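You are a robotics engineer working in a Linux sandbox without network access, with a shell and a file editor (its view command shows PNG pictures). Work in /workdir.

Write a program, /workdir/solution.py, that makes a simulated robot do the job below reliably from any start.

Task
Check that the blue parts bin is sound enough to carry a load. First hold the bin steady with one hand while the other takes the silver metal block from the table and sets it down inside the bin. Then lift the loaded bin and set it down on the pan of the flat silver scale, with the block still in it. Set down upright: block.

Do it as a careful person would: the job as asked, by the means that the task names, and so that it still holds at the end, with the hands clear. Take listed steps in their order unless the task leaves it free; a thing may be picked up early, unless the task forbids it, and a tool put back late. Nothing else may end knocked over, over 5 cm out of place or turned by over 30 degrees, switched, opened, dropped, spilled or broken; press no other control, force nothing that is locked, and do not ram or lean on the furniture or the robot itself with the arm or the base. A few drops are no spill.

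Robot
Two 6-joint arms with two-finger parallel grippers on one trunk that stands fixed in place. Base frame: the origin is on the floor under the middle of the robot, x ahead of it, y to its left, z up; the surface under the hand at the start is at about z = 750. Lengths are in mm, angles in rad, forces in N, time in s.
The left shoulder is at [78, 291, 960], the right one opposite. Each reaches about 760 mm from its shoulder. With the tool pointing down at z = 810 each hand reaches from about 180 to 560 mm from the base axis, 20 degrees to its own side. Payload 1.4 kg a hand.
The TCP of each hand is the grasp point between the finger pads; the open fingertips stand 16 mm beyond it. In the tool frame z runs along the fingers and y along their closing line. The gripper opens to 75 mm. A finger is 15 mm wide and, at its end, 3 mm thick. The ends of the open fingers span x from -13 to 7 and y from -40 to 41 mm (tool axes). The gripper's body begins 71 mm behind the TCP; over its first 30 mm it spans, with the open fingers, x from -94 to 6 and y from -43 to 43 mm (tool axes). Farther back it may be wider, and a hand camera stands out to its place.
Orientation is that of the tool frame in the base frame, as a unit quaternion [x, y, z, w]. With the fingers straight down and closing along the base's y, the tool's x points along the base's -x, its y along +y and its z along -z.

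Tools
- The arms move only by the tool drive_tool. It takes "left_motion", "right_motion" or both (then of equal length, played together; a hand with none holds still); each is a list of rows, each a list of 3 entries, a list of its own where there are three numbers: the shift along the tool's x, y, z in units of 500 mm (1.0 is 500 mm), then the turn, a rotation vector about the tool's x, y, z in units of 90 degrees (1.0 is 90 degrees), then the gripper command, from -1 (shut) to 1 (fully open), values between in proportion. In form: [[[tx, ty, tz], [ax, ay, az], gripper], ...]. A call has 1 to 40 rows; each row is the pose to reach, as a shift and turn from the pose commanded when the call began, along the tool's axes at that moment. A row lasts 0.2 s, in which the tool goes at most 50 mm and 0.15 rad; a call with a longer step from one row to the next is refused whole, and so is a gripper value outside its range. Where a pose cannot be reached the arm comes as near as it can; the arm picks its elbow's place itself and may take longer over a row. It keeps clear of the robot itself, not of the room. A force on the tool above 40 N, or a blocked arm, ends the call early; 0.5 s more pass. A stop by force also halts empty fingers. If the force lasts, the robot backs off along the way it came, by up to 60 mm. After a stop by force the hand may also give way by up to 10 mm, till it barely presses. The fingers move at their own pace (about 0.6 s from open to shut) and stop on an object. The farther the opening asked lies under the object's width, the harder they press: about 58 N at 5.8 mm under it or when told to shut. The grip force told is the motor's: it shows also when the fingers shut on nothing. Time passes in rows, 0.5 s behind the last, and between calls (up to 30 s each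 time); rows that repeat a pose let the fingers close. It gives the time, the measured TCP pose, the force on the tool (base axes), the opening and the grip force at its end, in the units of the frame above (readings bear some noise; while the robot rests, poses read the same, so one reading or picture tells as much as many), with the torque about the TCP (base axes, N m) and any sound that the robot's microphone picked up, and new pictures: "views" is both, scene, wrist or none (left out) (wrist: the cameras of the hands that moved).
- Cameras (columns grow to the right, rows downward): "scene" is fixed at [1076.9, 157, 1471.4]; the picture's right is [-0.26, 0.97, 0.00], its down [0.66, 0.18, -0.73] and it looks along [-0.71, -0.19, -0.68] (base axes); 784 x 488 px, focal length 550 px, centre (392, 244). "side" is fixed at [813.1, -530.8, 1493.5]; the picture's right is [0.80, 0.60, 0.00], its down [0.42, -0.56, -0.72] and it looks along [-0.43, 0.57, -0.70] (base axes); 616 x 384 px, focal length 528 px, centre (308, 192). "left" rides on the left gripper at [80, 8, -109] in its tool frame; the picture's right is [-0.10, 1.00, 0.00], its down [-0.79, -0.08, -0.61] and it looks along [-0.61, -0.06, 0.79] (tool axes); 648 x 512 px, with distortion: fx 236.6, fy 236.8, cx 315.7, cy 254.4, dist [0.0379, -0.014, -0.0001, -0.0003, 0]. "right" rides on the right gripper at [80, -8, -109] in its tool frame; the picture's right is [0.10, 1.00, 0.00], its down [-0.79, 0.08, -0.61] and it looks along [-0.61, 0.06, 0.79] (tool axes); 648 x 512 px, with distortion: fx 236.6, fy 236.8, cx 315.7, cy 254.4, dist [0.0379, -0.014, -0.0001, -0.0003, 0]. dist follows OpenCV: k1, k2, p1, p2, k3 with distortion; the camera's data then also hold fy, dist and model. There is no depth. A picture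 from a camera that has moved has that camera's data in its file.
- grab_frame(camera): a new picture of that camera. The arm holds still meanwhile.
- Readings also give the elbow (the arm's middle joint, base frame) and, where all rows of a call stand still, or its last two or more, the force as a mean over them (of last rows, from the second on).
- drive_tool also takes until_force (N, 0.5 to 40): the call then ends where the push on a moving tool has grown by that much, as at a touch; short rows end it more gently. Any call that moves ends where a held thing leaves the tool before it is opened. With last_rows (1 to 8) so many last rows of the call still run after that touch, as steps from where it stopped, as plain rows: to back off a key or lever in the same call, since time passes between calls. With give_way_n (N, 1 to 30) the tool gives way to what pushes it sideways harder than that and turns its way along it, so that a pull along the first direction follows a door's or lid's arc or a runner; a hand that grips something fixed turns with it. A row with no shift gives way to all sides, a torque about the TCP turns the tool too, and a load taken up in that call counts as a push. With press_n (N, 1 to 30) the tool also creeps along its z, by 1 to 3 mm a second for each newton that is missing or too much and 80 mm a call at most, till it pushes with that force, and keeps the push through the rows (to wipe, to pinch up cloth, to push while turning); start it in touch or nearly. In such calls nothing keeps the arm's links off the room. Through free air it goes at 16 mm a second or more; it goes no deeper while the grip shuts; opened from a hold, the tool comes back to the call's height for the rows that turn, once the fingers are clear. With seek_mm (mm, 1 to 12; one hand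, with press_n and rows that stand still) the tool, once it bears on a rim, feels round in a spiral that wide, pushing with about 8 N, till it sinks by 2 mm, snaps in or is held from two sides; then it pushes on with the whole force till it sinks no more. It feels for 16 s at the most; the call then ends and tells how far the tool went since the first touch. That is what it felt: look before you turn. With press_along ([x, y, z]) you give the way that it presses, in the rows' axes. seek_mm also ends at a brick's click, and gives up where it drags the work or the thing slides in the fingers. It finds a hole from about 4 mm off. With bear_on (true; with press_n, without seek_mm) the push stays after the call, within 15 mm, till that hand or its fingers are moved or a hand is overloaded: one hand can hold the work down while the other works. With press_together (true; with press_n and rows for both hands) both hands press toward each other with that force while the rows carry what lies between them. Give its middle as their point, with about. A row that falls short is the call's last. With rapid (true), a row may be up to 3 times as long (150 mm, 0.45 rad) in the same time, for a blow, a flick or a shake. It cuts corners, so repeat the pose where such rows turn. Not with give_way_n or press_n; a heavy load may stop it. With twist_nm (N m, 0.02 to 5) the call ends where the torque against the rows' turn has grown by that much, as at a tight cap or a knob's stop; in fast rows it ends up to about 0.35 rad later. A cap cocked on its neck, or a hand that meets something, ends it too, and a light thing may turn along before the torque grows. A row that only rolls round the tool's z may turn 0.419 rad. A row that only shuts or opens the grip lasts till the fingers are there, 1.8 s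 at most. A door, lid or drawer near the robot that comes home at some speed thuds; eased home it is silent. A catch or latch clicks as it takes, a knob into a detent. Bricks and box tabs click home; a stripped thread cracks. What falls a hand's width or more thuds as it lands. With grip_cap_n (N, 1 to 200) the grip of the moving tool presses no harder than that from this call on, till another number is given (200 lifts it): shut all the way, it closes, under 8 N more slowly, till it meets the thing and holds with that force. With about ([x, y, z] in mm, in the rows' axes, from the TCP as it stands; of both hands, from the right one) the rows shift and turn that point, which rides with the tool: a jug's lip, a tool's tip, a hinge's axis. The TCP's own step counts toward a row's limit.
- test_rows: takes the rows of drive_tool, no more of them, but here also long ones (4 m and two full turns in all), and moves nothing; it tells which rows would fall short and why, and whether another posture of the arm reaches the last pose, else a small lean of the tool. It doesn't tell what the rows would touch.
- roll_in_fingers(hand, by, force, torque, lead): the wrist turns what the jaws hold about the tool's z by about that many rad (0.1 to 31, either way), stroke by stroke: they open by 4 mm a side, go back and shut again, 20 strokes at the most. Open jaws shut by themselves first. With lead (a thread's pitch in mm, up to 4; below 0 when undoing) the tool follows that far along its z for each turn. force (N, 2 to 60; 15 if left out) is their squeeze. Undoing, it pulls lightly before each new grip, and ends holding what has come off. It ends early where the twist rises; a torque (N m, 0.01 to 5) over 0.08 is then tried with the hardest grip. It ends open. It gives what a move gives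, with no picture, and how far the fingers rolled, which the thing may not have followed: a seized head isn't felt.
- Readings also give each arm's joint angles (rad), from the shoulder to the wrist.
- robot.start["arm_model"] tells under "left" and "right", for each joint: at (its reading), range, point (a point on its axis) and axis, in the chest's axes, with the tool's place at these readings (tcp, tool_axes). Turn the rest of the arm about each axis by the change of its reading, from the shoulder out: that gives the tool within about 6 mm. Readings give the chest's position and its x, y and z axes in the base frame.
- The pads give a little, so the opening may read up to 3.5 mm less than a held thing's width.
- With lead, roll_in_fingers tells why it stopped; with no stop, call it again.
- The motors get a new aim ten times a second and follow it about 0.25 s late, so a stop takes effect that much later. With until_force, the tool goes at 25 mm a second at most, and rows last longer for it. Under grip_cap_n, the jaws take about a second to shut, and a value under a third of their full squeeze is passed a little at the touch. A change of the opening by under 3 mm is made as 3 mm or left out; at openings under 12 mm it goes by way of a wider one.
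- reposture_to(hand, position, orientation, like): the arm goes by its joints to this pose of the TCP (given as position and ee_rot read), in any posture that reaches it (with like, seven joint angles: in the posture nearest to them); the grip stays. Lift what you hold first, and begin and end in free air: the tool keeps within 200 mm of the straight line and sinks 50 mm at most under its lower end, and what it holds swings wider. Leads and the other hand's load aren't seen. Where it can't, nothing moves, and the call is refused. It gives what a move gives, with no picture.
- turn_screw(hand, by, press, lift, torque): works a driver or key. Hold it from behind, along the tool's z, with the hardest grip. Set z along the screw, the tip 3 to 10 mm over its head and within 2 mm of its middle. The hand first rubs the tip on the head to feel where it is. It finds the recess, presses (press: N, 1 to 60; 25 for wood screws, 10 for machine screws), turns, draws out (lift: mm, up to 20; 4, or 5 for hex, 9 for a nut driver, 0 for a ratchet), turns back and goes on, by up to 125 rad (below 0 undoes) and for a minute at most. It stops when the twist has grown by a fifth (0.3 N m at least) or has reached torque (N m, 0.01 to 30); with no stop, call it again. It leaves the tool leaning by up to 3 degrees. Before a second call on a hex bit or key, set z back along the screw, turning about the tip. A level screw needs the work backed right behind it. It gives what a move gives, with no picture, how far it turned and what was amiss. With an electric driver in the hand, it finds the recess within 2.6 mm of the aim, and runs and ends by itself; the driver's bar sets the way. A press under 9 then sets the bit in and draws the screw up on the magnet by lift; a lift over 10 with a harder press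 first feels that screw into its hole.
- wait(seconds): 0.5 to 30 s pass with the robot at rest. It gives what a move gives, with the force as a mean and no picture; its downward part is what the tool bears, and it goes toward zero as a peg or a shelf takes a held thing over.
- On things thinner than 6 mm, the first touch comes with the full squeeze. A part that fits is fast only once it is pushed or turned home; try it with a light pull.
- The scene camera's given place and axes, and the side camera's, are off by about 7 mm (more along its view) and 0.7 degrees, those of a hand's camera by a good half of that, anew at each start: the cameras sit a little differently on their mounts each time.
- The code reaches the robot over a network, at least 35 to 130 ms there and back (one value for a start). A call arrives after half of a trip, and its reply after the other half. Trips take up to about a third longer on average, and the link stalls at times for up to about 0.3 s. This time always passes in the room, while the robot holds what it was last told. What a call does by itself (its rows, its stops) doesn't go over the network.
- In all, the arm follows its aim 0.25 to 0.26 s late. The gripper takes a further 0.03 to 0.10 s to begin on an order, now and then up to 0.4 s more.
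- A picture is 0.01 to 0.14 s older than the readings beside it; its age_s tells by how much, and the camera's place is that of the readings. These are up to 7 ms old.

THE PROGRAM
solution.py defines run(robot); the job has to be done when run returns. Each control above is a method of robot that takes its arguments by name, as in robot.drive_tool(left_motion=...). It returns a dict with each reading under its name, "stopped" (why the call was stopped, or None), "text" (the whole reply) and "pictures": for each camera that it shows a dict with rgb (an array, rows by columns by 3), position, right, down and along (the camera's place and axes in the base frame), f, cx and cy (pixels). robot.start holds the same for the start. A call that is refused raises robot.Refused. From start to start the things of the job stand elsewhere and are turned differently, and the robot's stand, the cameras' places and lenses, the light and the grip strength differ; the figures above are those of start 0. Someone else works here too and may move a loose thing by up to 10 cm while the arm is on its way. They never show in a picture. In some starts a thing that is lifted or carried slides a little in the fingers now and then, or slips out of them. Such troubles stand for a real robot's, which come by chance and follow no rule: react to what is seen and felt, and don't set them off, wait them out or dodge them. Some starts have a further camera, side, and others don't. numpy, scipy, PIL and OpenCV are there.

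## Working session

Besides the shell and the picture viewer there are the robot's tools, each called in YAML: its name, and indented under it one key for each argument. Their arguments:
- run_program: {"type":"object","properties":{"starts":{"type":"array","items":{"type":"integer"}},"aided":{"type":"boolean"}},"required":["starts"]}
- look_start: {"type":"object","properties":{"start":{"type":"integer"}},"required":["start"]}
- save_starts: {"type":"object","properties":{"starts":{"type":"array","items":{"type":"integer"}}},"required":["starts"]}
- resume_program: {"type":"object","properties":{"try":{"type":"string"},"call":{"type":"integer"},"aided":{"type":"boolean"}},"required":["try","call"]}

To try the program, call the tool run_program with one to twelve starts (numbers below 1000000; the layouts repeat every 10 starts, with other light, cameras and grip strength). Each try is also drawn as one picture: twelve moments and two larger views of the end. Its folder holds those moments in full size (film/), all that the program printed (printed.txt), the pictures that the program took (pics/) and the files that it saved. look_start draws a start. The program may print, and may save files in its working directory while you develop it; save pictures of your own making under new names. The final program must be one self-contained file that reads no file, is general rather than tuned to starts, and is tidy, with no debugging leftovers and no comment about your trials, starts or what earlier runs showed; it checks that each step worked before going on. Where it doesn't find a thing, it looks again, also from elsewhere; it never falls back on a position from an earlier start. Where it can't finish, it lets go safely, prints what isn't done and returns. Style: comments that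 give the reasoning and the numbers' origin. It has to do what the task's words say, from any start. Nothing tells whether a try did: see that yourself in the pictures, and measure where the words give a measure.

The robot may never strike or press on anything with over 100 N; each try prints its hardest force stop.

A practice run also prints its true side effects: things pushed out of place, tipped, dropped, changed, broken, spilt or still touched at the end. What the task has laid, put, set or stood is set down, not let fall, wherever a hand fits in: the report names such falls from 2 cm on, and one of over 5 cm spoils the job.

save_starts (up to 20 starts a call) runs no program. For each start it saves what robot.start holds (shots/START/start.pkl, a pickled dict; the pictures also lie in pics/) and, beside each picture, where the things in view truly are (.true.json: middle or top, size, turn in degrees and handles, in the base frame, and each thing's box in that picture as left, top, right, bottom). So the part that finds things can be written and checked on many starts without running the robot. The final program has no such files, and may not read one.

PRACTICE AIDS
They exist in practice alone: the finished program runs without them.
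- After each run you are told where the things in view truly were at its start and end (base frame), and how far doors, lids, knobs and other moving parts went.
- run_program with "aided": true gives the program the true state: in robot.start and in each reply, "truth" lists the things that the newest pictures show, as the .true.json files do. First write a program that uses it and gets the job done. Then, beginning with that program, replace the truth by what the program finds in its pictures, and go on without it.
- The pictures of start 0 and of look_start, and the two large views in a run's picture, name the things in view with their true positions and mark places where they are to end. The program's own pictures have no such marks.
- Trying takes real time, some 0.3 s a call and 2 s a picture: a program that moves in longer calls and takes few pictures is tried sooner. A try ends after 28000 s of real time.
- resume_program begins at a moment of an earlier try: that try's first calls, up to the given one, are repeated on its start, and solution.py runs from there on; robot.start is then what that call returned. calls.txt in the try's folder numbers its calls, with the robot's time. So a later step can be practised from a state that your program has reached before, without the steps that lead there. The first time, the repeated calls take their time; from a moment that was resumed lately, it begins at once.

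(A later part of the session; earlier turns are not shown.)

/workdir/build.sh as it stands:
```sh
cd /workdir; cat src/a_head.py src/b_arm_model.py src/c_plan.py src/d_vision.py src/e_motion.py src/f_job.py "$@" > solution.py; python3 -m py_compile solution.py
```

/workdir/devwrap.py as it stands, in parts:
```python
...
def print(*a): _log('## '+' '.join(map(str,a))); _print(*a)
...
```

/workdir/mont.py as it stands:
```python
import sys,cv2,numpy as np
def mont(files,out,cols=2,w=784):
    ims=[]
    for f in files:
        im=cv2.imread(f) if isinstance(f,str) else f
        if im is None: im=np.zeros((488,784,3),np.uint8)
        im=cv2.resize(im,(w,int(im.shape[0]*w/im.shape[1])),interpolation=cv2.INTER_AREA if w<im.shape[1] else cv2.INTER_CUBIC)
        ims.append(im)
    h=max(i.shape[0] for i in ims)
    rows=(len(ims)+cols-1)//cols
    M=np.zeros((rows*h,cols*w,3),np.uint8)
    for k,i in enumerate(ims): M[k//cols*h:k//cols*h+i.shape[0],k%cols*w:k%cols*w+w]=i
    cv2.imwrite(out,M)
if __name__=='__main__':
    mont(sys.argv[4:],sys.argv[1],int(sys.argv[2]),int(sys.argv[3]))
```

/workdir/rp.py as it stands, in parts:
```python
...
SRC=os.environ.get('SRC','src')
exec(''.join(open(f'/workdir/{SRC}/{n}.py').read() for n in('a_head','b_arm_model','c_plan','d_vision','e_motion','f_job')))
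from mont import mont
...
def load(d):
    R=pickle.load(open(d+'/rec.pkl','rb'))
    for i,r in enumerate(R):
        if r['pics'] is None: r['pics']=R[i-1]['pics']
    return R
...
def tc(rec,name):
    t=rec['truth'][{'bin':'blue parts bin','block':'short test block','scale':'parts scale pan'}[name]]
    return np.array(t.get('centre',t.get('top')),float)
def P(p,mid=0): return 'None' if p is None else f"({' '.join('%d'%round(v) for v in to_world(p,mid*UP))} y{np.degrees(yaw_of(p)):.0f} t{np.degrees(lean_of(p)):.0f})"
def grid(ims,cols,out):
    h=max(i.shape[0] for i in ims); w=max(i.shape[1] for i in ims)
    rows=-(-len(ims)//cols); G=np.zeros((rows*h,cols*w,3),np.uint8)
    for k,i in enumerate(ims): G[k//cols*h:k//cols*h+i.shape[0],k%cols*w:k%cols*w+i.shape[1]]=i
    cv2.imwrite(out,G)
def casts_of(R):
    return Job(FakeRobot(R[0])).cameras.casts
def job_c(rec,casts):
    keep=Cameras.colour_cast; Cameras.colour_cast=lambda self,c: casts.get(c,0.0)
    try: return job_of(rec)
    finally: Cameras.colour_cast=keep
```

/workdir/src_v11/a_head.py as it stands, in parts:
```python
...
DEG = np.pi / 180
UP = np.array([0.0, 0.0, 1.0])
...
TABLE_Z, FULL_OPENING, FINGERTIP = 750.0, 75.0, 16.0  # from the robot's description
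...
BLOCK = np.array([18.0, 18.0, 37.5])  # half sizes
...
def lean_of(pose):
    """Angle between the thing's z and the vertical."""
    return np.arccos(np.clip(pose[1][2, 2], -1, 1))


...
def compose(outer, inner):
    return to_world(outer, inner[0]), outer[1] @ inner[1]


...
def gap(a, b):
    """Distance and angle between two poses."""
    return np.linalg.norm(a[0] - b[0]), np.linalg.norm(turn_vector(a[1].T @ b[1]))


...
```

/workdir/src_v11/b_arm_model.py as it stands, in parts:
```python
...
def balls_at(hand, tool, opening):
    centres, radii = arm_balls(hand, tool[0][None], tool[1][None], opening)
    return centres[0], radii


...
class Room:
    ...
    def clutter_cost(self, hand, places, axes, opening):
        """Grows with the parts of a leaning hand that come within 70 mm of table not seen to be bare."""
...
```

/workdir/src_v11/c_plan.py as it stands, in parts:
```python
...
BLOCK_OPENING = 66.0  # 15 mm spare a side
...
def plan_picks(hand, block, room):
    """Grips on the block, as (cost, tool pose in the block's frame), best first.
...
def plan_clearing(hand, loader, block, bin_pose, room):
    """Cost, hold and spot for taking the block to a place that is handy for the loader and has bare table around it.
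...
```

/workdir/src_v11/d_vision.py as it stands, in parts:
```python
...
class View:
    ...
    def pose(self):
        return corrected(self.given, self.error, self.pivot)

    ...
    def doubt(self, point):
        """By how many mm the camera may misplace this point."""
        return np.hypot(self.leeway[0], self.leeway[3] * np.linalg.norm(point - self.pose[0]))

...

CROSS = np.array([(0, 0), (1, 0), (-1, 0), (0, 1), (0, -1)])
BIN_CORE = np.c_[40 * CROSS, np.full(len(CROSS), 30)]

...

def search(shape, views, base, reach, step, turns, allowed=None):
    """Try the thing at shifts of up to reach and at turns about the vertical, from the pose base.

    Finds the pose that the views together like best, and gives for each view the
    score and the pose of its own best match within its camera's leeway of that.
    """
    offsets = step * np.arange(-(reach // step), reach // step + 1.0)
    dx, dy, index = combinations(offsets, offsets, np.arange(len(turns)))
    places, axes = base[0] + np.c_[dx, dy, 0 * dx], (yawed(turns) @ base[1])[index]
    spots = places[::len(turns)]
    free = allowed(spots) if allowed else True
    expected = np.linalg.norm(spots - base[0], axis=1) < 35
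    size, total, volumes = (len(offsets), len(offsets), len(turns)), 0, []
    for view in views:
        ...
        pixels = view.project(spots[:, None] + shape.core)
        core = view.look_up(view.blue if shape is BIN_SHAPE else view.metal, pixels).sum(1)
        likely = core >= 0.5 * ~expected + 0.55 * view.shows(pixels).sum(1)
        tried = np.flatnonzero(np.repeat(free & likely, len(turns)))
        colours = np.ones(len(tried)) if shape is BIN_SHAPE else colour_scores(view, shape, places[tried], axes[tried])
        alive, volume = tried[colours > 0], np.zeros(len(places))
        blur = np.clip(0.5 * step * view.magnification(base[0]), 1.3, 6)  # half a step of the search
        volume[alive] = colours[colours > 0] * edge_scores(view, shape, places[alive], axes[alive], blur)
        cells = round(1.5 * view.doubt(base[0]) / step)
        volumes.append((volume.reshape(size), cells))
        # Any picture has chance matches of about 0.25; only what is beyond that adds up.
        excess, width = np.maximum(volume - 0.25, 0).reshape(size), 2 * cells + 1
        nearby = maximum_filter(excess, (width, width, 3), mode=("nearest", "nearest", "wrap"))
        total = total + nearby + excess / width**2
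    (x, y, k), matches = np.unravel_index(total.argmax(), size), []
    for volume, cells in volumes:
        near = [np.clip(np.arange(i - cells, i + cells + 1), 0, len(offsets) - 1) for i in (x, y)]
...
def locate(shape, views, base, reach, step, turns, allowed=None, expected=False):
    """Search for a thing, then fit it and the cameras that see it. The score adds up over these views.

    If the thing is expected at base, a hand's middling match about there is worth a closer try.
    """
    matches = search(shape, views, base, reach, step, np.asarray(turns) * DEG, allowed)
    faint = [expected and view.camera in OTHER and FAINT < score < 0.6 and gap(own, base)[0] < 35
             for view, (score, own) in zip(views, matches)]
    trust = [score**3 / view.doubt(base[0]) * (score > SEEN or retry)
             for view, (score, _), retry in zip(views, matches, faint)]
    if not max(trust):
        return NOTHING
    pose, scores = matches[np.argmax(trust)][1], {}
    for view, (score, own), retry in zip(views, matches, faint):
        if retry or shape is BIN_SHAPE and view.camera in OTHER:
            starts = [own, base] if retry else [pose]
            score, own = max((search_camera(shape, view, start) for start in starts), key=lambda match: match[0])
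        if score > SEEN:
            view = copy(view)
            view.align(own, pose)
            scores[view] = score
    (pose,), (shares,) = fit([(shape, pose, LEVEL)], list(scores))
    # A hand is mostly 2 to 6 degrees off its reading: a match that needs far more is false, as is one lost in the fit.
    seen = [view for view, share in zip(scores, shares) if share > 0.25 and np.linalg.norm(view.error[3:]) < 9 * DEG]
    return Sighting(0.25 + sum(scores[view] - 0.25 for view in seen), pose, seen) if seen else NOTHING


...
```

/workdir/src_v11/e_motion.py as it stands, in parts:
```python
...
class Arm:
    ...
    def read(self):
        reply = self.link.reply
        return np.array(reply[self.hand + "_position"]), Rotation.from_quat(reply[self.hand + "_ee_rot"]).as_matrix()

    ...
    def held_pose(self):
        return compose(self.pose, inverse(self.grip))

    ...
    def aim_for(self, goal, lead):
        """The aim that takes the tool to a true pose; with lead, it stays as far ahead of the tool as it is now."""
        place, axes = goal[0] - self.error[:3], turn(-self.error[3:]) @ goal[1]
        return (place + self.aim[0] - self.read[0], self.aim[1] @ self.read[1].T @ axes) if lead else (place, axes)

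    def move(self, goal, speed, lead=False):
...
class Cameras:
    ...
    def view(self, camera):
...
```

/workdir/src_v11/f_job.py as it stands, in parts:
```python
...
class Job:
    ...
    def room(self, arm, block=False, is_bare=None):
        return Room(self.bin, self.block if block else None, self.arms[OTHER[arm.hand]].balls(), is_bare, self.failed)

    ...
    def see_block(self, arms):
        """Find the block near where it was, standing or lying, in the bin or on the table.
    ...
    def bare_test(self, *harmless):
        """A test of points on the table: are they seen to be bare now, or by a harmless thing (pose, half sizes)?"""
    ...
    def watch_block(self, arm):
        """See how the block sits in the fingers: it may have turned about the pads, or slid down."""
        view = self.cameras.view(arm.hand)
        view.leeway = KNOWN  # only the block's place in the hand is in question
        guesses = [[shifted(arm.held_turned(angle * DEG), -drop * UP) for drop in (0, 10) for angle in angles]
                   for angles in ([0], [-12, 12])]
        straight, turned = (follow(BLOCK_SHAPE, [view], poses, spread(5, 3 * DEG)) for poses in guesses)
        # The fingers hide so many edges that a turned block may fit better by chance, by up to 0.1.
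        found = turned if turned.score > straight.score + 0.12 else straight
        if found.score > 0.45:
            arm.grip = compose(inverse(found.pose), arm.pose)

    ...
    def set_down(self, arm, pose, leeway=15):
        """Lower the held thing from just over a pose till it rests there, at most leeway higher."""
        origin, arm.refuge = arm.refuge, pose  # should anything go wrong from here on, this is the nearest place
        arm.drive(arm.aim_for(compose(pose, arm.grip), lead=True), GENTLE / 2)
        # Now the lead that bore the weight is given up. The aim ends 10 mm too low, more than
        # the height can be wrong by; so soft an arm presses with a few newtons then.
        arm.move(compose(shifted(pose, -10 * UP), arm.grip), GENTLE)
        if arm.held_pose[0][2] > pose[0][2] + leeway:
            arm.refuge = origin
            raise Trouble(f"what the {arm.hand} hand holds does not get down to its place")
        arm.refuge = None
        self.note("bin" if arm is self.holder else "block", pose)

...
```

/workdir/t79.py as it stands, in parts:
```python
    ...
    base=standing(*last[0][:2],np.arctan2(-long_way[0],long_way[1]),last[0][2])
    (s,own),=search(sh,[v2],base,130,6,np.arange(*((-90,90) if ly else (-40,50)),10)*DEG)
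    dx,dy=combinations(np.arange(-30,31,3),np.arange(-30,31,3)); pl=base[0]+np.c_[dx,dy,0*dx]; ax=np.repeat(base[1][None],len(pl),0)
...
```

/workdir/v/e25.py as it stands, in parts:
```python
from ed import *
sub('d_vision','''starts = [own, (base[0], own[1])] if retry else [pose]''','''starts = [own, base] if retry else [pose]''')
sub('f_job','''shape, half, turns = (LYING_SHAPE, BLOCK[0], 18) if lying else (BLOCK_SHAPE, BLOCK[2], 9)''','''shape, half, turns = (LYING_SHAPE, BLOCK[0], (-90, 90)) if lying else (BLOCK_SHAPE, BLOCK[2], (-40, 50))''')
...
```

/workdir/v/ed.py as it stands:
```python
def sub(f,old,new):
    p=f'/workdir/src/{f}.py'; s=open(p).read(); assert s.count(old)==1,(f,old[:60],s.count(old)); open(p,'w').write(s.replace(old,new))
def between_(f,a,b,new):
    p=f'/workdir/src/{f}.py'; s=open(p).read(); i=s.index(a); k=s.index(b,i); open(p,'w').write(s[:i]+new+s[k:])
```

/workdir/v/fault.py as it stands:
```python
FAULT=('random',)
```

View /workdir/v/o.png

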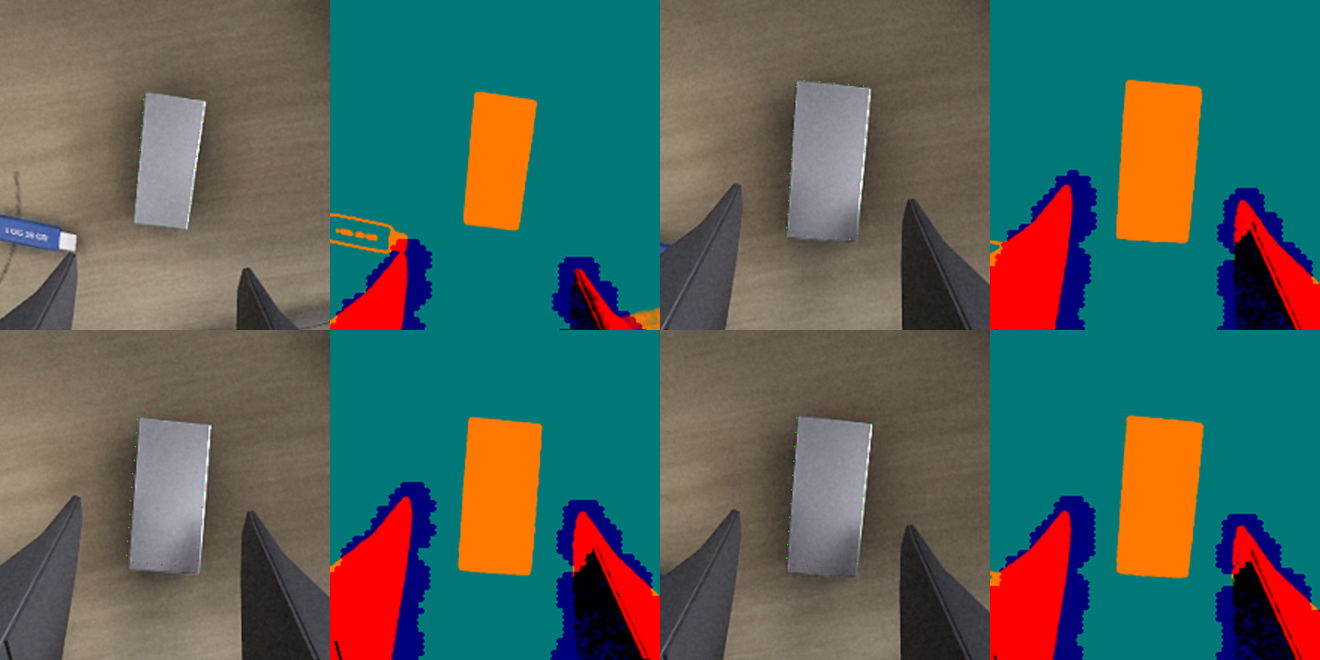

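```bash
cd /workdir && cat src/b_arm_model.py; sed -n 1,146p src/a_head.py
```

```text
# ---------------------------------------------------------------- reach and clearance

# Link sizes and joint ranges as robot.start["arm_model"] tells them. The arm is a
# swivel, three parallel hinges (shoulder, elbow, wrist), a wrist yaw and a roll.
SWIVEL = {"left": np.array([60.0, 300.0, 960.0]), "right": np.array([60.0, -300.0, 960.0])}
SHOULDER_OUT, UPPER_ARM, FOREARM, WRIST_LINK = 20.0, 264.0, 252.3, 74.1
YAW_POINT = np.array([-44.0, 0.0, -166.0])  # where yaw and roll axes cross, tool frame
ELBOW_ZERO, ELBOW_MAX, WRIST_MAX, ROLL_MAX = 0.24, 3.05, 1.53, 2.05
# The plate that carries both arms, the mast on it and the two swivels (middle, half sizes): their sizes
# in pictures, with the 7 mm or so by which test_rows shows the robot to keep off them.
TRUNK_BOXES = [([44, 0, 825], [126, 440, 34]), ([0, 0, 1200], [35, 35, 350]),
               *((swivel - 40 * UP, [52, 52, 70]) for swivel in SWIVEL.values())]


def posture(hand, places, axes):
    """Inverse kinematics for arrays of tool poses.

    Gives the slack to the nearest limit (in mm; a joint's slack counts 2 mm a
    degree; below zero is out of reach) and balls (centres, radii) along the arm.
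    """
    crossing = places + axes @ YAW_POINT
    out = (crossing - SWIVEL[hand]) * [1, 1, 0]
    out /= np.linalg.norm(out, axis=1, keepdims=True)
    along = axes[:, :, 2]
    pitch = np.arctan2((along * out).sum(1), along[:, 2]) % (2 * np.pi)  # from straight up
    wrist_yaw = np.arcsin(np.clip((along * np.cross(UP, out)).sum(1), -1, 1))

    def direction(angle):
        return np.sin(angle)[:, None] * out + np.cos(angle)[:, None] * UP

    shoulder = SWIVEL[hand] + SHOULDER_OUT * out
    wrist = crossing - WRIST_LINK * direction(pitch)
    ahead, above = ((wrist - shoulder) * out).sum(1), (wrist - shoulder)[:, 2]
    span = np.hypot(ahead, above)
    bend = np.arccos(np.clip((span**2 - UPPER_ARM**2 - FOREARM**2) / (2 * UPPER_ARM * FOREARM), -1, 1))
    raised = np.arctan2(ahead, above) - np.arctan2(FOREARM * np.sin(bend), UPPER_ARM + FOREARM * np.cos(bend))
    elbow = shoulder + UPPER_ARM * direction(raised)
    front, facing = direction(pitch - np.pi / 2), -axes[:, :, 0]
    roll = np.arctan2((np.cross(front, facing) * along).sum(1), (front * facing).sum(1))
    joints = np.min([ELBOW_MAX - ELBOW_ZERO - bend, WRIST_MAX - np.abs(pitch - raised - bend - ELBOW_ZERO),
                     WRIST_MAX - np.abs(wrist_yaw), ROLL_MAX - np.abs(roll)], axis=0)
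    slack = np.minimum(UPPER_ARM + FOREARM - span, 2 * joints / DEG)

    links = [crossing + 65 * front, crossing + 35 * front, crossing]  # the yaw motor stands out in front
    links += [wrist + share * (elbow - wrist) for share in np.linspace(0, 1, 7)[:-1]]
    links += [elbow + share * (shoulder - elbow) for share in np.linspace(0, 1, 6)]
    return slack, (np.stack(links, axis=1), np.full(len(links), 40.0))


def hand_balls(opening):
    """Balls (centres in the tool frame, radii) that fill fingers, body and camera."""
    balls = []
    # A finger is a wedge: 3 mm thick and 15 wide at the tip, 22 thick and 100 wide at its root.
    for z, front, count in ((14, -7, 2), (-2, -21, 2), (-22, -38, 3), (-42, -58, 3), (-61, -86, 5)):
        radius = np.interp(z, [-70, 16], [11, 1.5])
        for x in np.linspace(front, 7 - radius, count):
            balls += [(x, side * (opening / 2 + radius), z, radius) for side in (-1, 1)]
    balls += [(x, y, -85, 16) for x in np.linspace(-80, -8, 4) for y in (-29, 0, 29)]
    balls += [(-44, 0, z, 32) for z in (-115, -140)] + [(-82, 0, -108, 16)]
    balls += [(x, 0, -121, 12) for x in (0, 20, 40, 60)] + [(89, 0, -120, 22)]
    balls = np.array(balls, float)
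    return balls[:, :3], balls[:, 3]


def arm_balls(hand, places, axes, opening):
    """The balls of hand and arm in the base frame, for arrays of tool poses."""
    links, link_radii = posture(hand, places, axes)[1]
    centres, radii = hand_balls(opening)
    centres = places[:, None] + centres @ axes.transpose(0, 2, 1)
    return np.concatenate([centres, links], axis=1), np.r_[radii, link_radii]


def balls_at(hand, tool, opening):
    centres, radii = arm_balls(hand, tool[0][None], tool[1][None], opening)
    return centres[0], radii


def bin_distance(pose, points):
    """Distance of points from the bin's walls."""
    q = to_local(pose, points)
    q[..., 0] = np.abs(q[..., 0])  # the two sides are alike
    (w, l), h = BIN_TOP - BIN_WALL, BIN_HEIGHT / 2
    boxes = [([w, 0, h], [BIN_WALL, l + BIN_WALL, h]),
             ([0, l - BIN_LEDGE / 2, h], [w, BIN_LEDGE / 2 + BIN_WALL, h]),
             ([0, -l, BIN_FRONT_HEIGHT / 2], [w, BIN_WALL, BIN_FRONT_HEIGHT / 2]),
             ([w - BIN_POST / 2, -l, h], [BIN_POST / 2, BIN_WALL, h])]
    return np.min([box_distance(q, *box) for box in boxes], axis=0)


class Room:
    """What a hand has to keep clear of: table, trunk and, where given, bin, block and the other arm.

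    is_bare tests points on the table; failed lists (hand, tool pose) of grips that have just failed.
    """

    AMPLE = 30.0  # more clearance than this is not worked out

    def __init__(self, bin_pose=None, block=None, other_arm=None, is_bare=None, failed=()):
        self.bin_pose, self.is_bare, self.failed = bin_pose, is_bare, failed
        # Each obstacle is a box around it (middle, half sizes) and its distance function.
        self.obstacles = [(*box, lambda q, box=box: box_distance(q, *box)) for box in TRUNK_BOXES]
        if bin_pose is not None:
            half = np.r_[BIN_TOP, BIN_HEIGHT / 2]
            self.obstacles.append((to_world(bin_pose, half * UP), np.abs(bin_pose[1]) @ half,
                                   lambda q: bin_distance(bin_pose, q)))
        if block is not None:
            self.obstacles.append((block[0], np.abs(block[1]) @ BLOCK,
                                   lambda q: box_distance(to_local(block, q), 0, BLOCK)))
        if other_arm is not None:
            centres, radii = other_arm
            radii = radii + 15  # both arms are off by some mm, and the robot keeps a margin of its own
            low, high = (centres - radii[:, None]).min(0), (centres + radii[:, None]).max(0)
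            self.obstacles.append(((low + high) / 2, (high - low) / 2, lambda q: (cdist(q, centres) - radii).min(1)))

    def check(self, hand, places, axes, opening):
        """Slack to the arm's limits and clearance, for arrays of tool poses."""
        centres, radii = arm_balls(hand, places, axes, opening)
        centres, radii = centres[:, :-2], radii[:-2]  # the last two sit on the trunk
        gaps = centres[..., 2] - TABLE_Z + 8  # fingertips may work close to the table
        for middle, half, distance in self.obstacles:
            near = (np.abs(centres - middle) - half).max(-1) < radii + self.AMPLE
            gaps[near] = np.minimum(gaps[near], distance(centres[near]))
        return posture(hand, places, axes)[0], np.minimum((gaps - radii).min(1), self.AMPLE)

    def check_lift(self, hand, places, axes, opening, rise):
        """The worst slack and clearance on a vertical way of this length above each pose."""
        slack = np.minimum(posture(hand, places, axes)[0], posture(hand, places + rise * UP, axes)[0])
        clearance = np.full(len(slack), self.AMPLE)
        for share in (0, 0.25, 0.5, 1):
            alive = (slack > 0) & (clearance > 0)
            if alive.any():
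                found = self.check(hand, places[alive] + share * rise * UP, axes[alive], opening)[1]
                clearance[alive] = np.minimum(clearance[alive], found)
        return slack, clearance

    def clutter_cost(self, hand, places, axes, opening):
        """Grows with the parts of a leaning hand that come within 70 mm of table not seen to be bare."""
        if self.is_bare is None:
            return 0
        centres, radii = arm_balls(hand, places, axes, opening)
        risky = centres[..., 2] - radii < TABLE_Z + 70
        risky[risky] = ~self.is_bare(centres[risky] * [1, 1, 0] + TABLE_Z * UP)
        return 1.5 * np.sqrt(risky @ radii / 20)

    def repeat_cost(self, hand, places, axes):
        """For arrays of tool poses: 4 for each failure there, fading within about 50 mm or 0.4 rad of it."""
        unlike = [np.linalg.norm(np.c_[(places - tool[0]) / 50, turn_vector(axes @ tool[1].T) / 0.4], axis=1)
                  for failed_hand, tool in self.failed if failed_hand == hand]
        return 4 * np.exp(-np.square(unlike)).sum(0)

    def check_way(self, hand, poses, opening):
        """The worst slack and clearance on straight lines through these poses."""
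        legs = [between(a, b, np.linspace(0, 1, 9)[1:]) for a, b in zip(poses, poses[1:])]
        slack, clearance = self.check(hand, *map(np.concatenate, zip(*legs)), opening)
        return slack.min(), clearance.min()


def shortfall(value, enough, least):
    """Cost of a margin: none from enough on, 1 at the least allowed, infinite below it."""
    cost = np.clip((enough - value) / (enough - least), 0, 1) ** 2
    return np.where(value >= least, cost, np.inf)
"""Load test of the blue parts bin.

One hand grips a side wall of the bin and holds it while the other stands the
metal block inside. The holding hand then carries the bin to the scale.

Units are mm and rad, in the robot's base frame. A pose is a pair (place, axes):
a point and a rotation matrix whose columns are the thing's own x, y and z.
The frames of bin and scale have their origin under their middle, the block's
is in its middle; the bin's low front and the scale's display lie towards -y.
"""
import itertools
import re
from collections import namedtuple
from copy import copy
from types import SimpleNamespace

import cv2
import numpy as np
from scipy.ndimage import map_coordinates, maximum_filter
from scipy.spatial.distance import cdist
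from scipy.spatial.transform import Rotation

DEG = np.pi / 180
UP = np.array([0.0, 0.0, 1.0])
OTHER = {"left": "right", "right": "left"}
TABLE_Z, FULL_OPENING, FINGERTIP = 750.0, 75.0, 16.0  # from the robot's description

# Sizes of the things, measured in pictures.
BIN_TOP = np.array([74.5, 117.0])   # half width and length, outside, at the rim
BIN_FOOT = np.array([71.0, 112.5])  # the same at the foot: the walls taper
BIN_HEIGHT, BIN_FRONT_HEIGHT = 125.0, 68.0
BIN_WALL, BIN_FLOOR = 3.0, 4.0      # thicknesses
BIN_POST = 11.0                     # strip of full height on each side of the low front
BIN_LEDGE = 10.0                    # stacking ledge inside the back wall
BIN_LABEL = np.array([[-59, -114, 21], [59, -114, 21], [59, -114, 61], [-59, -114, 61.0]])  # with 5 mm to spare
BLOCK = np.array([18.0, 18.0, 37.5])  # half sizes
LABEL_RISE = 7.5                      # the label on one of its faces is this far above the middle
LABEL, LABEL_TEXT = np.array([11.0, 6.0]), np.array([9.0, 2.0])  # half sizes
SCALE = np.array([85.0, 110.0])       # half sizes
SCALE_HEIGHT, SCALE_CORNER = 18.0, 20.0
PAN = np.array([0.0, 17.5, SCALE_HEIGHT])  # middle of the plate beyond the display
TARE, TARE_RADIUS = np.array([55.0, -86.0, SCALE_HEIGHT]), 9.0


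class Trouble(Exception):
    """A step did not work; the job looks again and goes on from what it sees."""


# ---------------------------------------------------------------- geometry

def turn(vector):
    """Rotation matrix (or matrices) of rotation vector(s)."""
    vector = np.asarray(vector, float)
    return Rotation.from_rotvec(vector.reshape(-1, 3)).as_matrix().reshape(vector.shape + (3,))


def turn_vector(axes):
    return Rotation.from_matrix(axes).as_rotvec()


def yawed(angle):
    return turn(np.multiply.outer(angle, UP))


def standing(x, y, yaw, z=TABLE_Z):
    return np.array([x, y, z], float), yawed(yaw)


def yaw_of(pose):
    return np.arctan2(pose[1][1, 0], pose[1][0, 0])


def lean_of(pose):
    """Angle between the thing's z and the vertical."""
    return np.arccos(np.clip(pose[1][2, 2], -1, 1))


def is_upright(pose):
    return lean_of(pose) < np.pi / 4


def is_lying(pose):
    return abs(lean_of(pose) - np.pi / 2) < np.pi / 4


def to_world(pose, points):
    return points @ pose[1].T + pose[0]


def to_local(pose, points):
    return (points - pose[0]) @ pose[1]


def compose(outer, inner):
    return to_world(outer, inner[0]), outer[1] @ inner[1]


def inverse(pose):
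    return -pose[0] @ pose[1], pose[1].T


def shifted(pose, by):
    return pose[0] + by, pose[1]


def at_height(pose, z):
    return np.r_[pose[0][:2], z], pose[1]


def gap(a, b):
    """Distance and angle between two poses."""
    return np.linalg.norm(a[0] - b[0]), np.linalg.norm(turn_vector(a[1].T @ b[1]))


def differ(a, b, distance, angle):
    """Whether two poses are more than this distance or this angle apart."""
    return np.any(np.greater(gap(a, b), (distance, angle)))


def between(a, b, shares):
    """Poses (as arrays) at these shares of the straight way from a to b."""
    shares = np.asarray(shares, float)[:, None]
    return a[0] + shares * (b[0] - a[0]), a[1] @ turn(shares * turn_vector(a[1].T @ b[1]))


def tool_axes(heading, tilt):
    """Fingers down with the camera looking along heading, then tipped forward by tilt."""
    return yawed(heading) @ turn(np.multiply.outer(tilt, [0.0, -1.0, 0.0])) @ np.diag([-1.0, 1.0, -1.0])


def box_distance(points, middle, half):
    """Signed distance from an axis-parallel box."""
    q = np.abs(points - middle) - half
    outside = np.maximum(q, 0)
    return np.sqrt(np.einsum("...i,...i", outside, outside)) + np.minimum(q.max(-1), 0)


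def ground_distance(pose, points, half):
    """Signed distance, as seen from above, from the rectangle with these half sizes that a thing stands on."""
    return box_distance(to_local(pose, points)[..., :2], 0, half)


def combinations(*choices):
    """One array per argument, together holding every combination."""
    return [grid.ravel() for grid in np.meshgrid(*choices, indexing="ij")]
```

```bash
cd /workdir && export OMP_NUM_THREADS=1 OPENBLAS_NUM_THREADS=1 && cat > t80.py <<'E'
from rp import *
R=load(sys.argv[1]); C=casts_of(R); ims=[]
for n in map(int,sys.argv[2:]):
    r=[r for r in R if r['name']=='see_block' and r['n']==n][-1]
    j=job_c(r,C); j.top_known=True; j.block=j.see_block(j.free_arms).pose
    nxt=[x for x in R if x['n']>n and x['name']=='see_same_block']
    if nxt: j.block=nxt[0]['pre']['block']
    is_bare=j.bare_test((j.block,BLOCK+5)); arm=j.arms['right']; room=j.room(arm,is_bare=is_bare)
    t=time.time(); cost,hold,spot=plan_clearing('right','right',j.block,j.bin,room); t=time.time()-t
    print(n,P(j.block),'plan',round(cost,1),hold and compose(j.block,hold)[1][:,2]*10,P(spot),round(t,1),'s')
    for c,h in plan_picks('right',j.block,room)[:8]:
        tool=compose(j.block,h); print('   ',round(c,1),'clutter',room.clutter_cost('right',tool[0][None],tool[1][None],BLOCK_OPENING),'z',tool[1][:,2]*10,'x',tool[1][:,0]*10)
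    x,y=np.meshgrid(np.arange(150,650,2.),np.arange(-480,20,2.),indexing='ij'); B=is_bare(np.dstack([x,y,0*x+750]))
    im=np.uint8(np.dstack([B]*3)*200)
    for pose,col in((j.block,(0,0,255)),(spot,(255,0,0))):
        if hold is None: break
        c,rad=balls_at('right',compose(pose,hold),BLOCK_OPENING)
        for q,w in zip(c,rad):
            if q[2]-w<820: cv2.circle(im,(int((q[1]+480)/2),int((q[0]-150)/2)),int(w/2),col,1)
    ims.append(cv2.resize(im,None,fx=2,fy=2))
grid(ims,2,'v/o.png')
E
python3 t80.py runs/054_start70 145 124
```

```text
145 (359 -246 768 y30 t90) plan 3.1 [-2.6  4.6 -8.5] (360 -270 788 y40 t0) 0.7 s
    1.0 clutter [0.] z [ -0.   0. -10.] x [-5.   8.7  0. ]
    1.1 clutter [0.] z [ -0.   0. -10.] x [ 5.  -8.7 -0. ]
    1.2 clutter [0.] z [ 1.  -1.8 -9.8] x [-4.9  8.5 -2.1]
    1.3 clutter [0.] z [ 1.  -1.8 -9.8] x [ 4.9 -8.5  2.1]
    1.3 clutter [0.] z [-1.   1.8 -9.8] x [-4.9  8.5  2.1]
    1.4 clutter [0.] z [ 2.1 -3.7 -9.1] x [-4.5  7.9 -4.2]
    1.5 clutter [0.] z [ 2.6 -4.6 -8.5] x [-4.2  7.4 -5.3]
    1.5 clutter [0.] z [ 3.1 -5.3 -7.9] x [-3.9  6.8 -6.2]
124 (324 -234 768 y12 t90) plan 3.2 [-1.3  6.  -7.9] (330 -240 788 y40 t0) 0.6 s
    1.0 clutter [0.] z [ -0.   0. -10.] x [ 2.1 -9.8 -0. ]
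    1.0 clutter [0.] z [ -0.   0. -10.] x [-2.1  9.8  0. ]
    1.2 clutter [0.] z [ 0.4 -2.  -9.8] x [-2.   9.6 -2.1]
    1.2 clutter [0.] z [-0.4  2.  -9.8] x [ 2.  -9.6 -2.1]
    1.4 clutter [0.] z [-0.9  4.1 -9.1] x [ 1.9 -8.9 -4.2]
    1.5 clutter [0.] z [ 0.9 -4.1 -9.1] x [-1.9  8.9 -4.2]
    1.6 clutter [0.] z [-1.1  5.2 -8.5] x [ 1.7 -8.3 -5.3]
    1.8 clutter [0.] z [ 0.4 -2.  -9.8] x [ 2.  -9.6  2.1]
```

View /workdir/v/o.png

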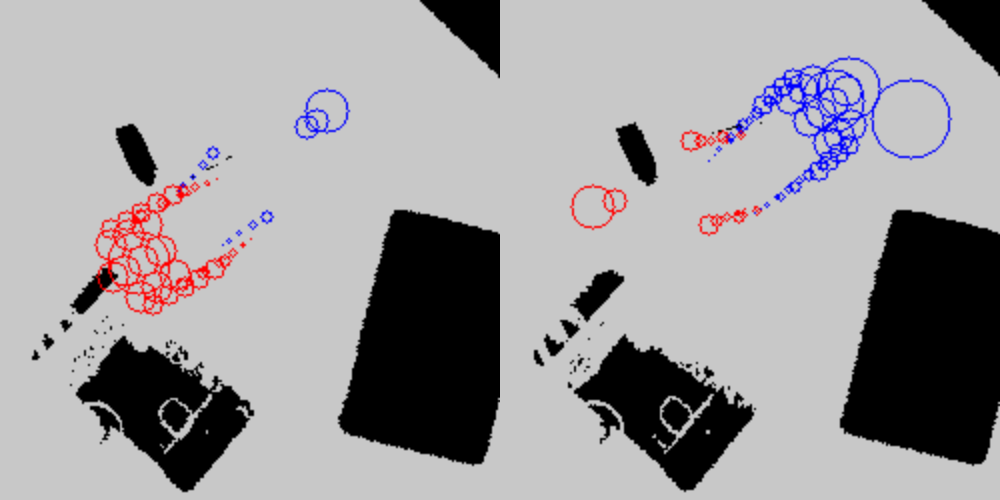

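```bash
cd /workdir/v && cat > e26.py <<'E'
from ed import *
sub('b_arm_model','''        """Grows with the parts of a leaning hand that come within 70 mm of table not seen to be bare."""
''','''        """Grows with the parts of a leaning hand that come within 70 mm of table not seen to be bare.

        That is asked for 30 mm around them: the hand may be 15 mm off, and a beige housing's side passes for wood.
        """
''')
sub('b_arm_model','''        risky[risky] = ~self.is_bare(centres[risky] * [1, 1, 0] + TABLE_Z * UP)
''','''        around = (radii[np.nonzero(risky)[1], None, None] + 30) * np.c_[CROSS, np.zeros(len(CROSS))]
        risky[risky] = ~self.is_bare(centres[risky, None] * [1, 1, 0] + around + TABLE_Z * UP).all(1)
''')
sub('d_vision','''CROSS = np.array([(0, 0), (1, 0), (-1, 0), (0, 1), (0, -1)])
''','')
sub('a_head','''OTHER = {"left"''','''CROSS = np.array([(0, 0), (1, 0), (-1, 0), (0, 1), (0, -1)])
OTHER = {"left"''')
# wider window for a hand's own match
sub('d_vision','''def search(shape, views, base, reach, step, turns, allowed=None):''','''def search(shape, views, base, reach, step, turns, allowed, hand_doubts):''')
sub('d_vision','''    Finds the pose that the views together like best, and gives for each view the
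    score and the pose of its own best match within its camera's leeway of that.
''','''    Finds the pose that the views together like best, and gives for each view the score and the pose
    of its own best match near that: within 1.5 times its camera's doubt, or hand_doubts times a hand's.
''')
sub('d_vision','''cells = round(1.5 * view.doubt(base[0]) / step)''','''cells = round((hand_doubts if view.camera in OTHER else 1.5) * view.doubt(base[0]) / step)''')
sub('d_vision','''    If the thing is expected at base, a hand's middling match about there is worth a closer try.
    """
    matches = search(shape, views, base, reach, step, np.asarray(turns) * DEG, allowed)
''','''    If the thing is expected at base, a hand has come to look at it. Its middling match about there is worth a closer
    try, and a good one may be far off: as the wrist turns, its error can swing from one extreme to the other.
    """
    matches = search(shape, views, base, reach, step, np.asarray(turns) * DEG, allowed, 4 if expected else 1.5)
''')
sub('e_motion','''        return (place + self.aim[0] - self.read[0], self.aim[1] @ self.read[1].T @ axes) if lead else (place, axes)
''','''        if not lead:
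            return place, axes
        ahead = np.maximum(self.aim[0] - self.read[0], [-np.inf, -np.inf, -12])  # friction asks no more downwards
        return place + ahead, self.aim[1] @ self.read[1].T @ axes
''')
sub('f_job','''        if arm.held_pose[0][2] > pose[0][2] + leeway:
            arm.refuge = origin
''','''        if arm.held_pose[0][2] > pose[0][2] + leeway and arm is not self.holder:
            self.watch_block(arm)  # it may have slid down in the fingers since the last look
        if arm.held_pose[0][2] > pose[0][2] + leeway:
            arm.refuge = origin
''')
sub('f_job','''for drop in (0, 10) for angle in angles]''','''for drop in (0, 10, 20) for angle in angles]''')
E
python3 e26.py && cd .. && export OMP_NUM_THREADS=1 OPENBLAS_NUM_THREADS=1 && awk 'length>120' src/*.py; sed -i 's/,10)\*DEG)/,10)*DEG,None,4)/' t79.py; python3 t79.py runs/054_start74 246 250 281 285 59 116 | cut -c1-70; python3 t80.py runs/054_start70 145 124; grep -l "watch_block" t*.py
```

```text
59 joint 1.71 ['scene', 'side', 'right'] alone 0.7 (315 -215 768 y117 
116 joint 1.7 ['scene', 'side', 'right'] alone 0.69 (305 -222 768 y119
246 joint 1.36 ['scene', 'side', 'right'] alone 0.62 (292 -216 788 y12
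250 joint 1.21 ['scene', 'side', 'right'] alone 0.55 (292 -212 788 y11
281 joint 1.39 ['scene', 'side', 'right'] alone 0.65 (300 -218 788 y12
285 joint 1.27 ['scene', 'side', 'right'] alone 0.61 (302 -212 788 y12
145 (359 -246 768 y30 t90) plan 4.5 [-2.6  4.6 -8.5] (360 -270 788 y40 t0) 1.4 s
    1.0 clutter [0.] z [ -0.   0. -10.] x [-5.   8.7  0. ]
    1.1 clutter [0.] z [ -0.   0. -10.] x [ 5.  -8.7 -0. ]
    1.2 clutter [0.] z [ 1.  -1.8 -9.8] x [-4.9  8.5 -2.1]
    1.3 clutter [0.] z [ 1.  -1.8 -9.8] x [ 4.9 -8.5  2.1]
    1.4 clutter [0.] z [ 2.1 -3.7 -9.1] x [-4.5  7.9 -4.2]
    1.5 clutter [0.] z [ 2.6 -4.6 -8.5] x [-4.2  7.4 -5.3]
    1.5 clutter [0.] z [ 3.1 -5.3 -7.9] x [-3.9  6.8 -6.2]
    1.6 clutter [0.] z [ 3.5 -6.1 -7.1] x [-3.5  6.1 -7.1]
124 (324 -234 768 y12 t90) plan 3.2 [-1.3  6.  -7.9] (330 -240 788 y40 t0) 1.3 s
    1.4 clutter [0.] z [-0.9  4.1 -9.1] x [ 1.9 -8.9 -4.2]
    1.6 clutter [0.] z [-1.1  5.2 -8.5] x [ 1.7 -8.3 -5.3]
    2.0 clutter [0.9] z [ -0.   0. -10.] x [ 2.1 -9.8 -0. ]
    2.0 clutter [0.9] z [ -0.   0. -10.] x [-2.1  9.8  0. ]
    2.2 clutter [0.9] z [ 0.4 -2.  -9.8] x [-2.   9.6 -2.1]
    2.2 clutter [0.9] z [-0.4  2.  -9.8] x [ 2.  -9.6 -2.1]
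    2.2 clutter [0.] z [-1.3  6.  -7.9] x [ 1.6 -7.7 -6.2]
    2.4 clutter [0.9] z [ 0.9 -4.1 -9.1] x [-1.9  8.9 -4.2]
t16.py
t31.py
t32.py
t35.py
t36.py
t6.py
```

```bash
cd /workdir && export OMP_NUM_THREADS=1 OPENBLAS_NUM_THREADS=1 && sed -i 's|return 1.5 \* np.sqrt(risky @ radii / 20)|return 2.5 * np.sqrt(risky @ radii / 20)|' src/b_arm_model.py && cat > t81.py <<'E'
from rp import *
out={}
for f in sorted(glob.glob('runs/*/rec.pkl')):
    d=os.path.dirname(f)
    if int(d[5:8])<10: continue
    try: R=load(d); C=casts_of(R)
    except Exception as e: continue
    for r in R:
        if r['name']!='watch_block': continue
        try:
            j=job_c(r,C); a=j.arms[r['args'][0]]; g=a.grip; h0=a.held_pose; j.watch_block(a); h=a.held_pose
            t=r['truth']['short test block']; tl=t.get('tilt',0)
            out[d[5:],r['n']]=(h0[0][2]-t['centre'][2],h[0][2]-t['centre'][2],np.degrees(lean_of(h)),tl,gap(h0,h)[0])
        except Exception as e: print(d,repr(e)); break
pickle.dump(out,open(sys.argv[1],'wb'))
E
time SRC=src_v11 python3 t81.py v/w0.pkl; python3 t81.py v/w1.pkl; python3 - <<'E'
import pickle,numpy as np
A,B=(pickle.load(open(f'/workdir/v/w{k}.pkl','rb')) for k in(0,1))
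for R in(A,B):
    X=np.array(list(R.values())); print(len(X),np.percentile(abs(X[:,1]),[50,90,97,100]).round(1))
for k in B:
    if abs(A[k][1]-B[k][1])>2 or abs(B[k][1])>9: print(k,np.round(A[k]),np.round(B[k]))
E
```

```text
173 [ 2.   4.7  7.8 19.4]
173 [ 2.   4.7  7.8 19.4]
('010_start16', 24) [26.  7.  2.  2. 20.] [26.  2.  2.  2. 24.]
('010_start30', 22) [1. 1. 1. 1. 1.] [ 1. -4.  1.  1.  7.]
('018_start22', 72) [-11. -15.   1.  14.   5.] [-11. -15.   1.  14.   5.]
('020_start44', 36) [20. 19.  1.  5.  1.] [20. 19.  1.  5.  1.]
('054_start70', 191) [-11. -12.   0.   1.   0.] [-11. -12.   0.   1.   0.]
real	0m23.313s
user	0m21.358s
sys	0m1.617s
```

```bash
cd /workdir && rm -rf src_v12 && cp -r src src_v12 && sh build.sh devwrap.py v/fault.py
```

```text
(no output)
```

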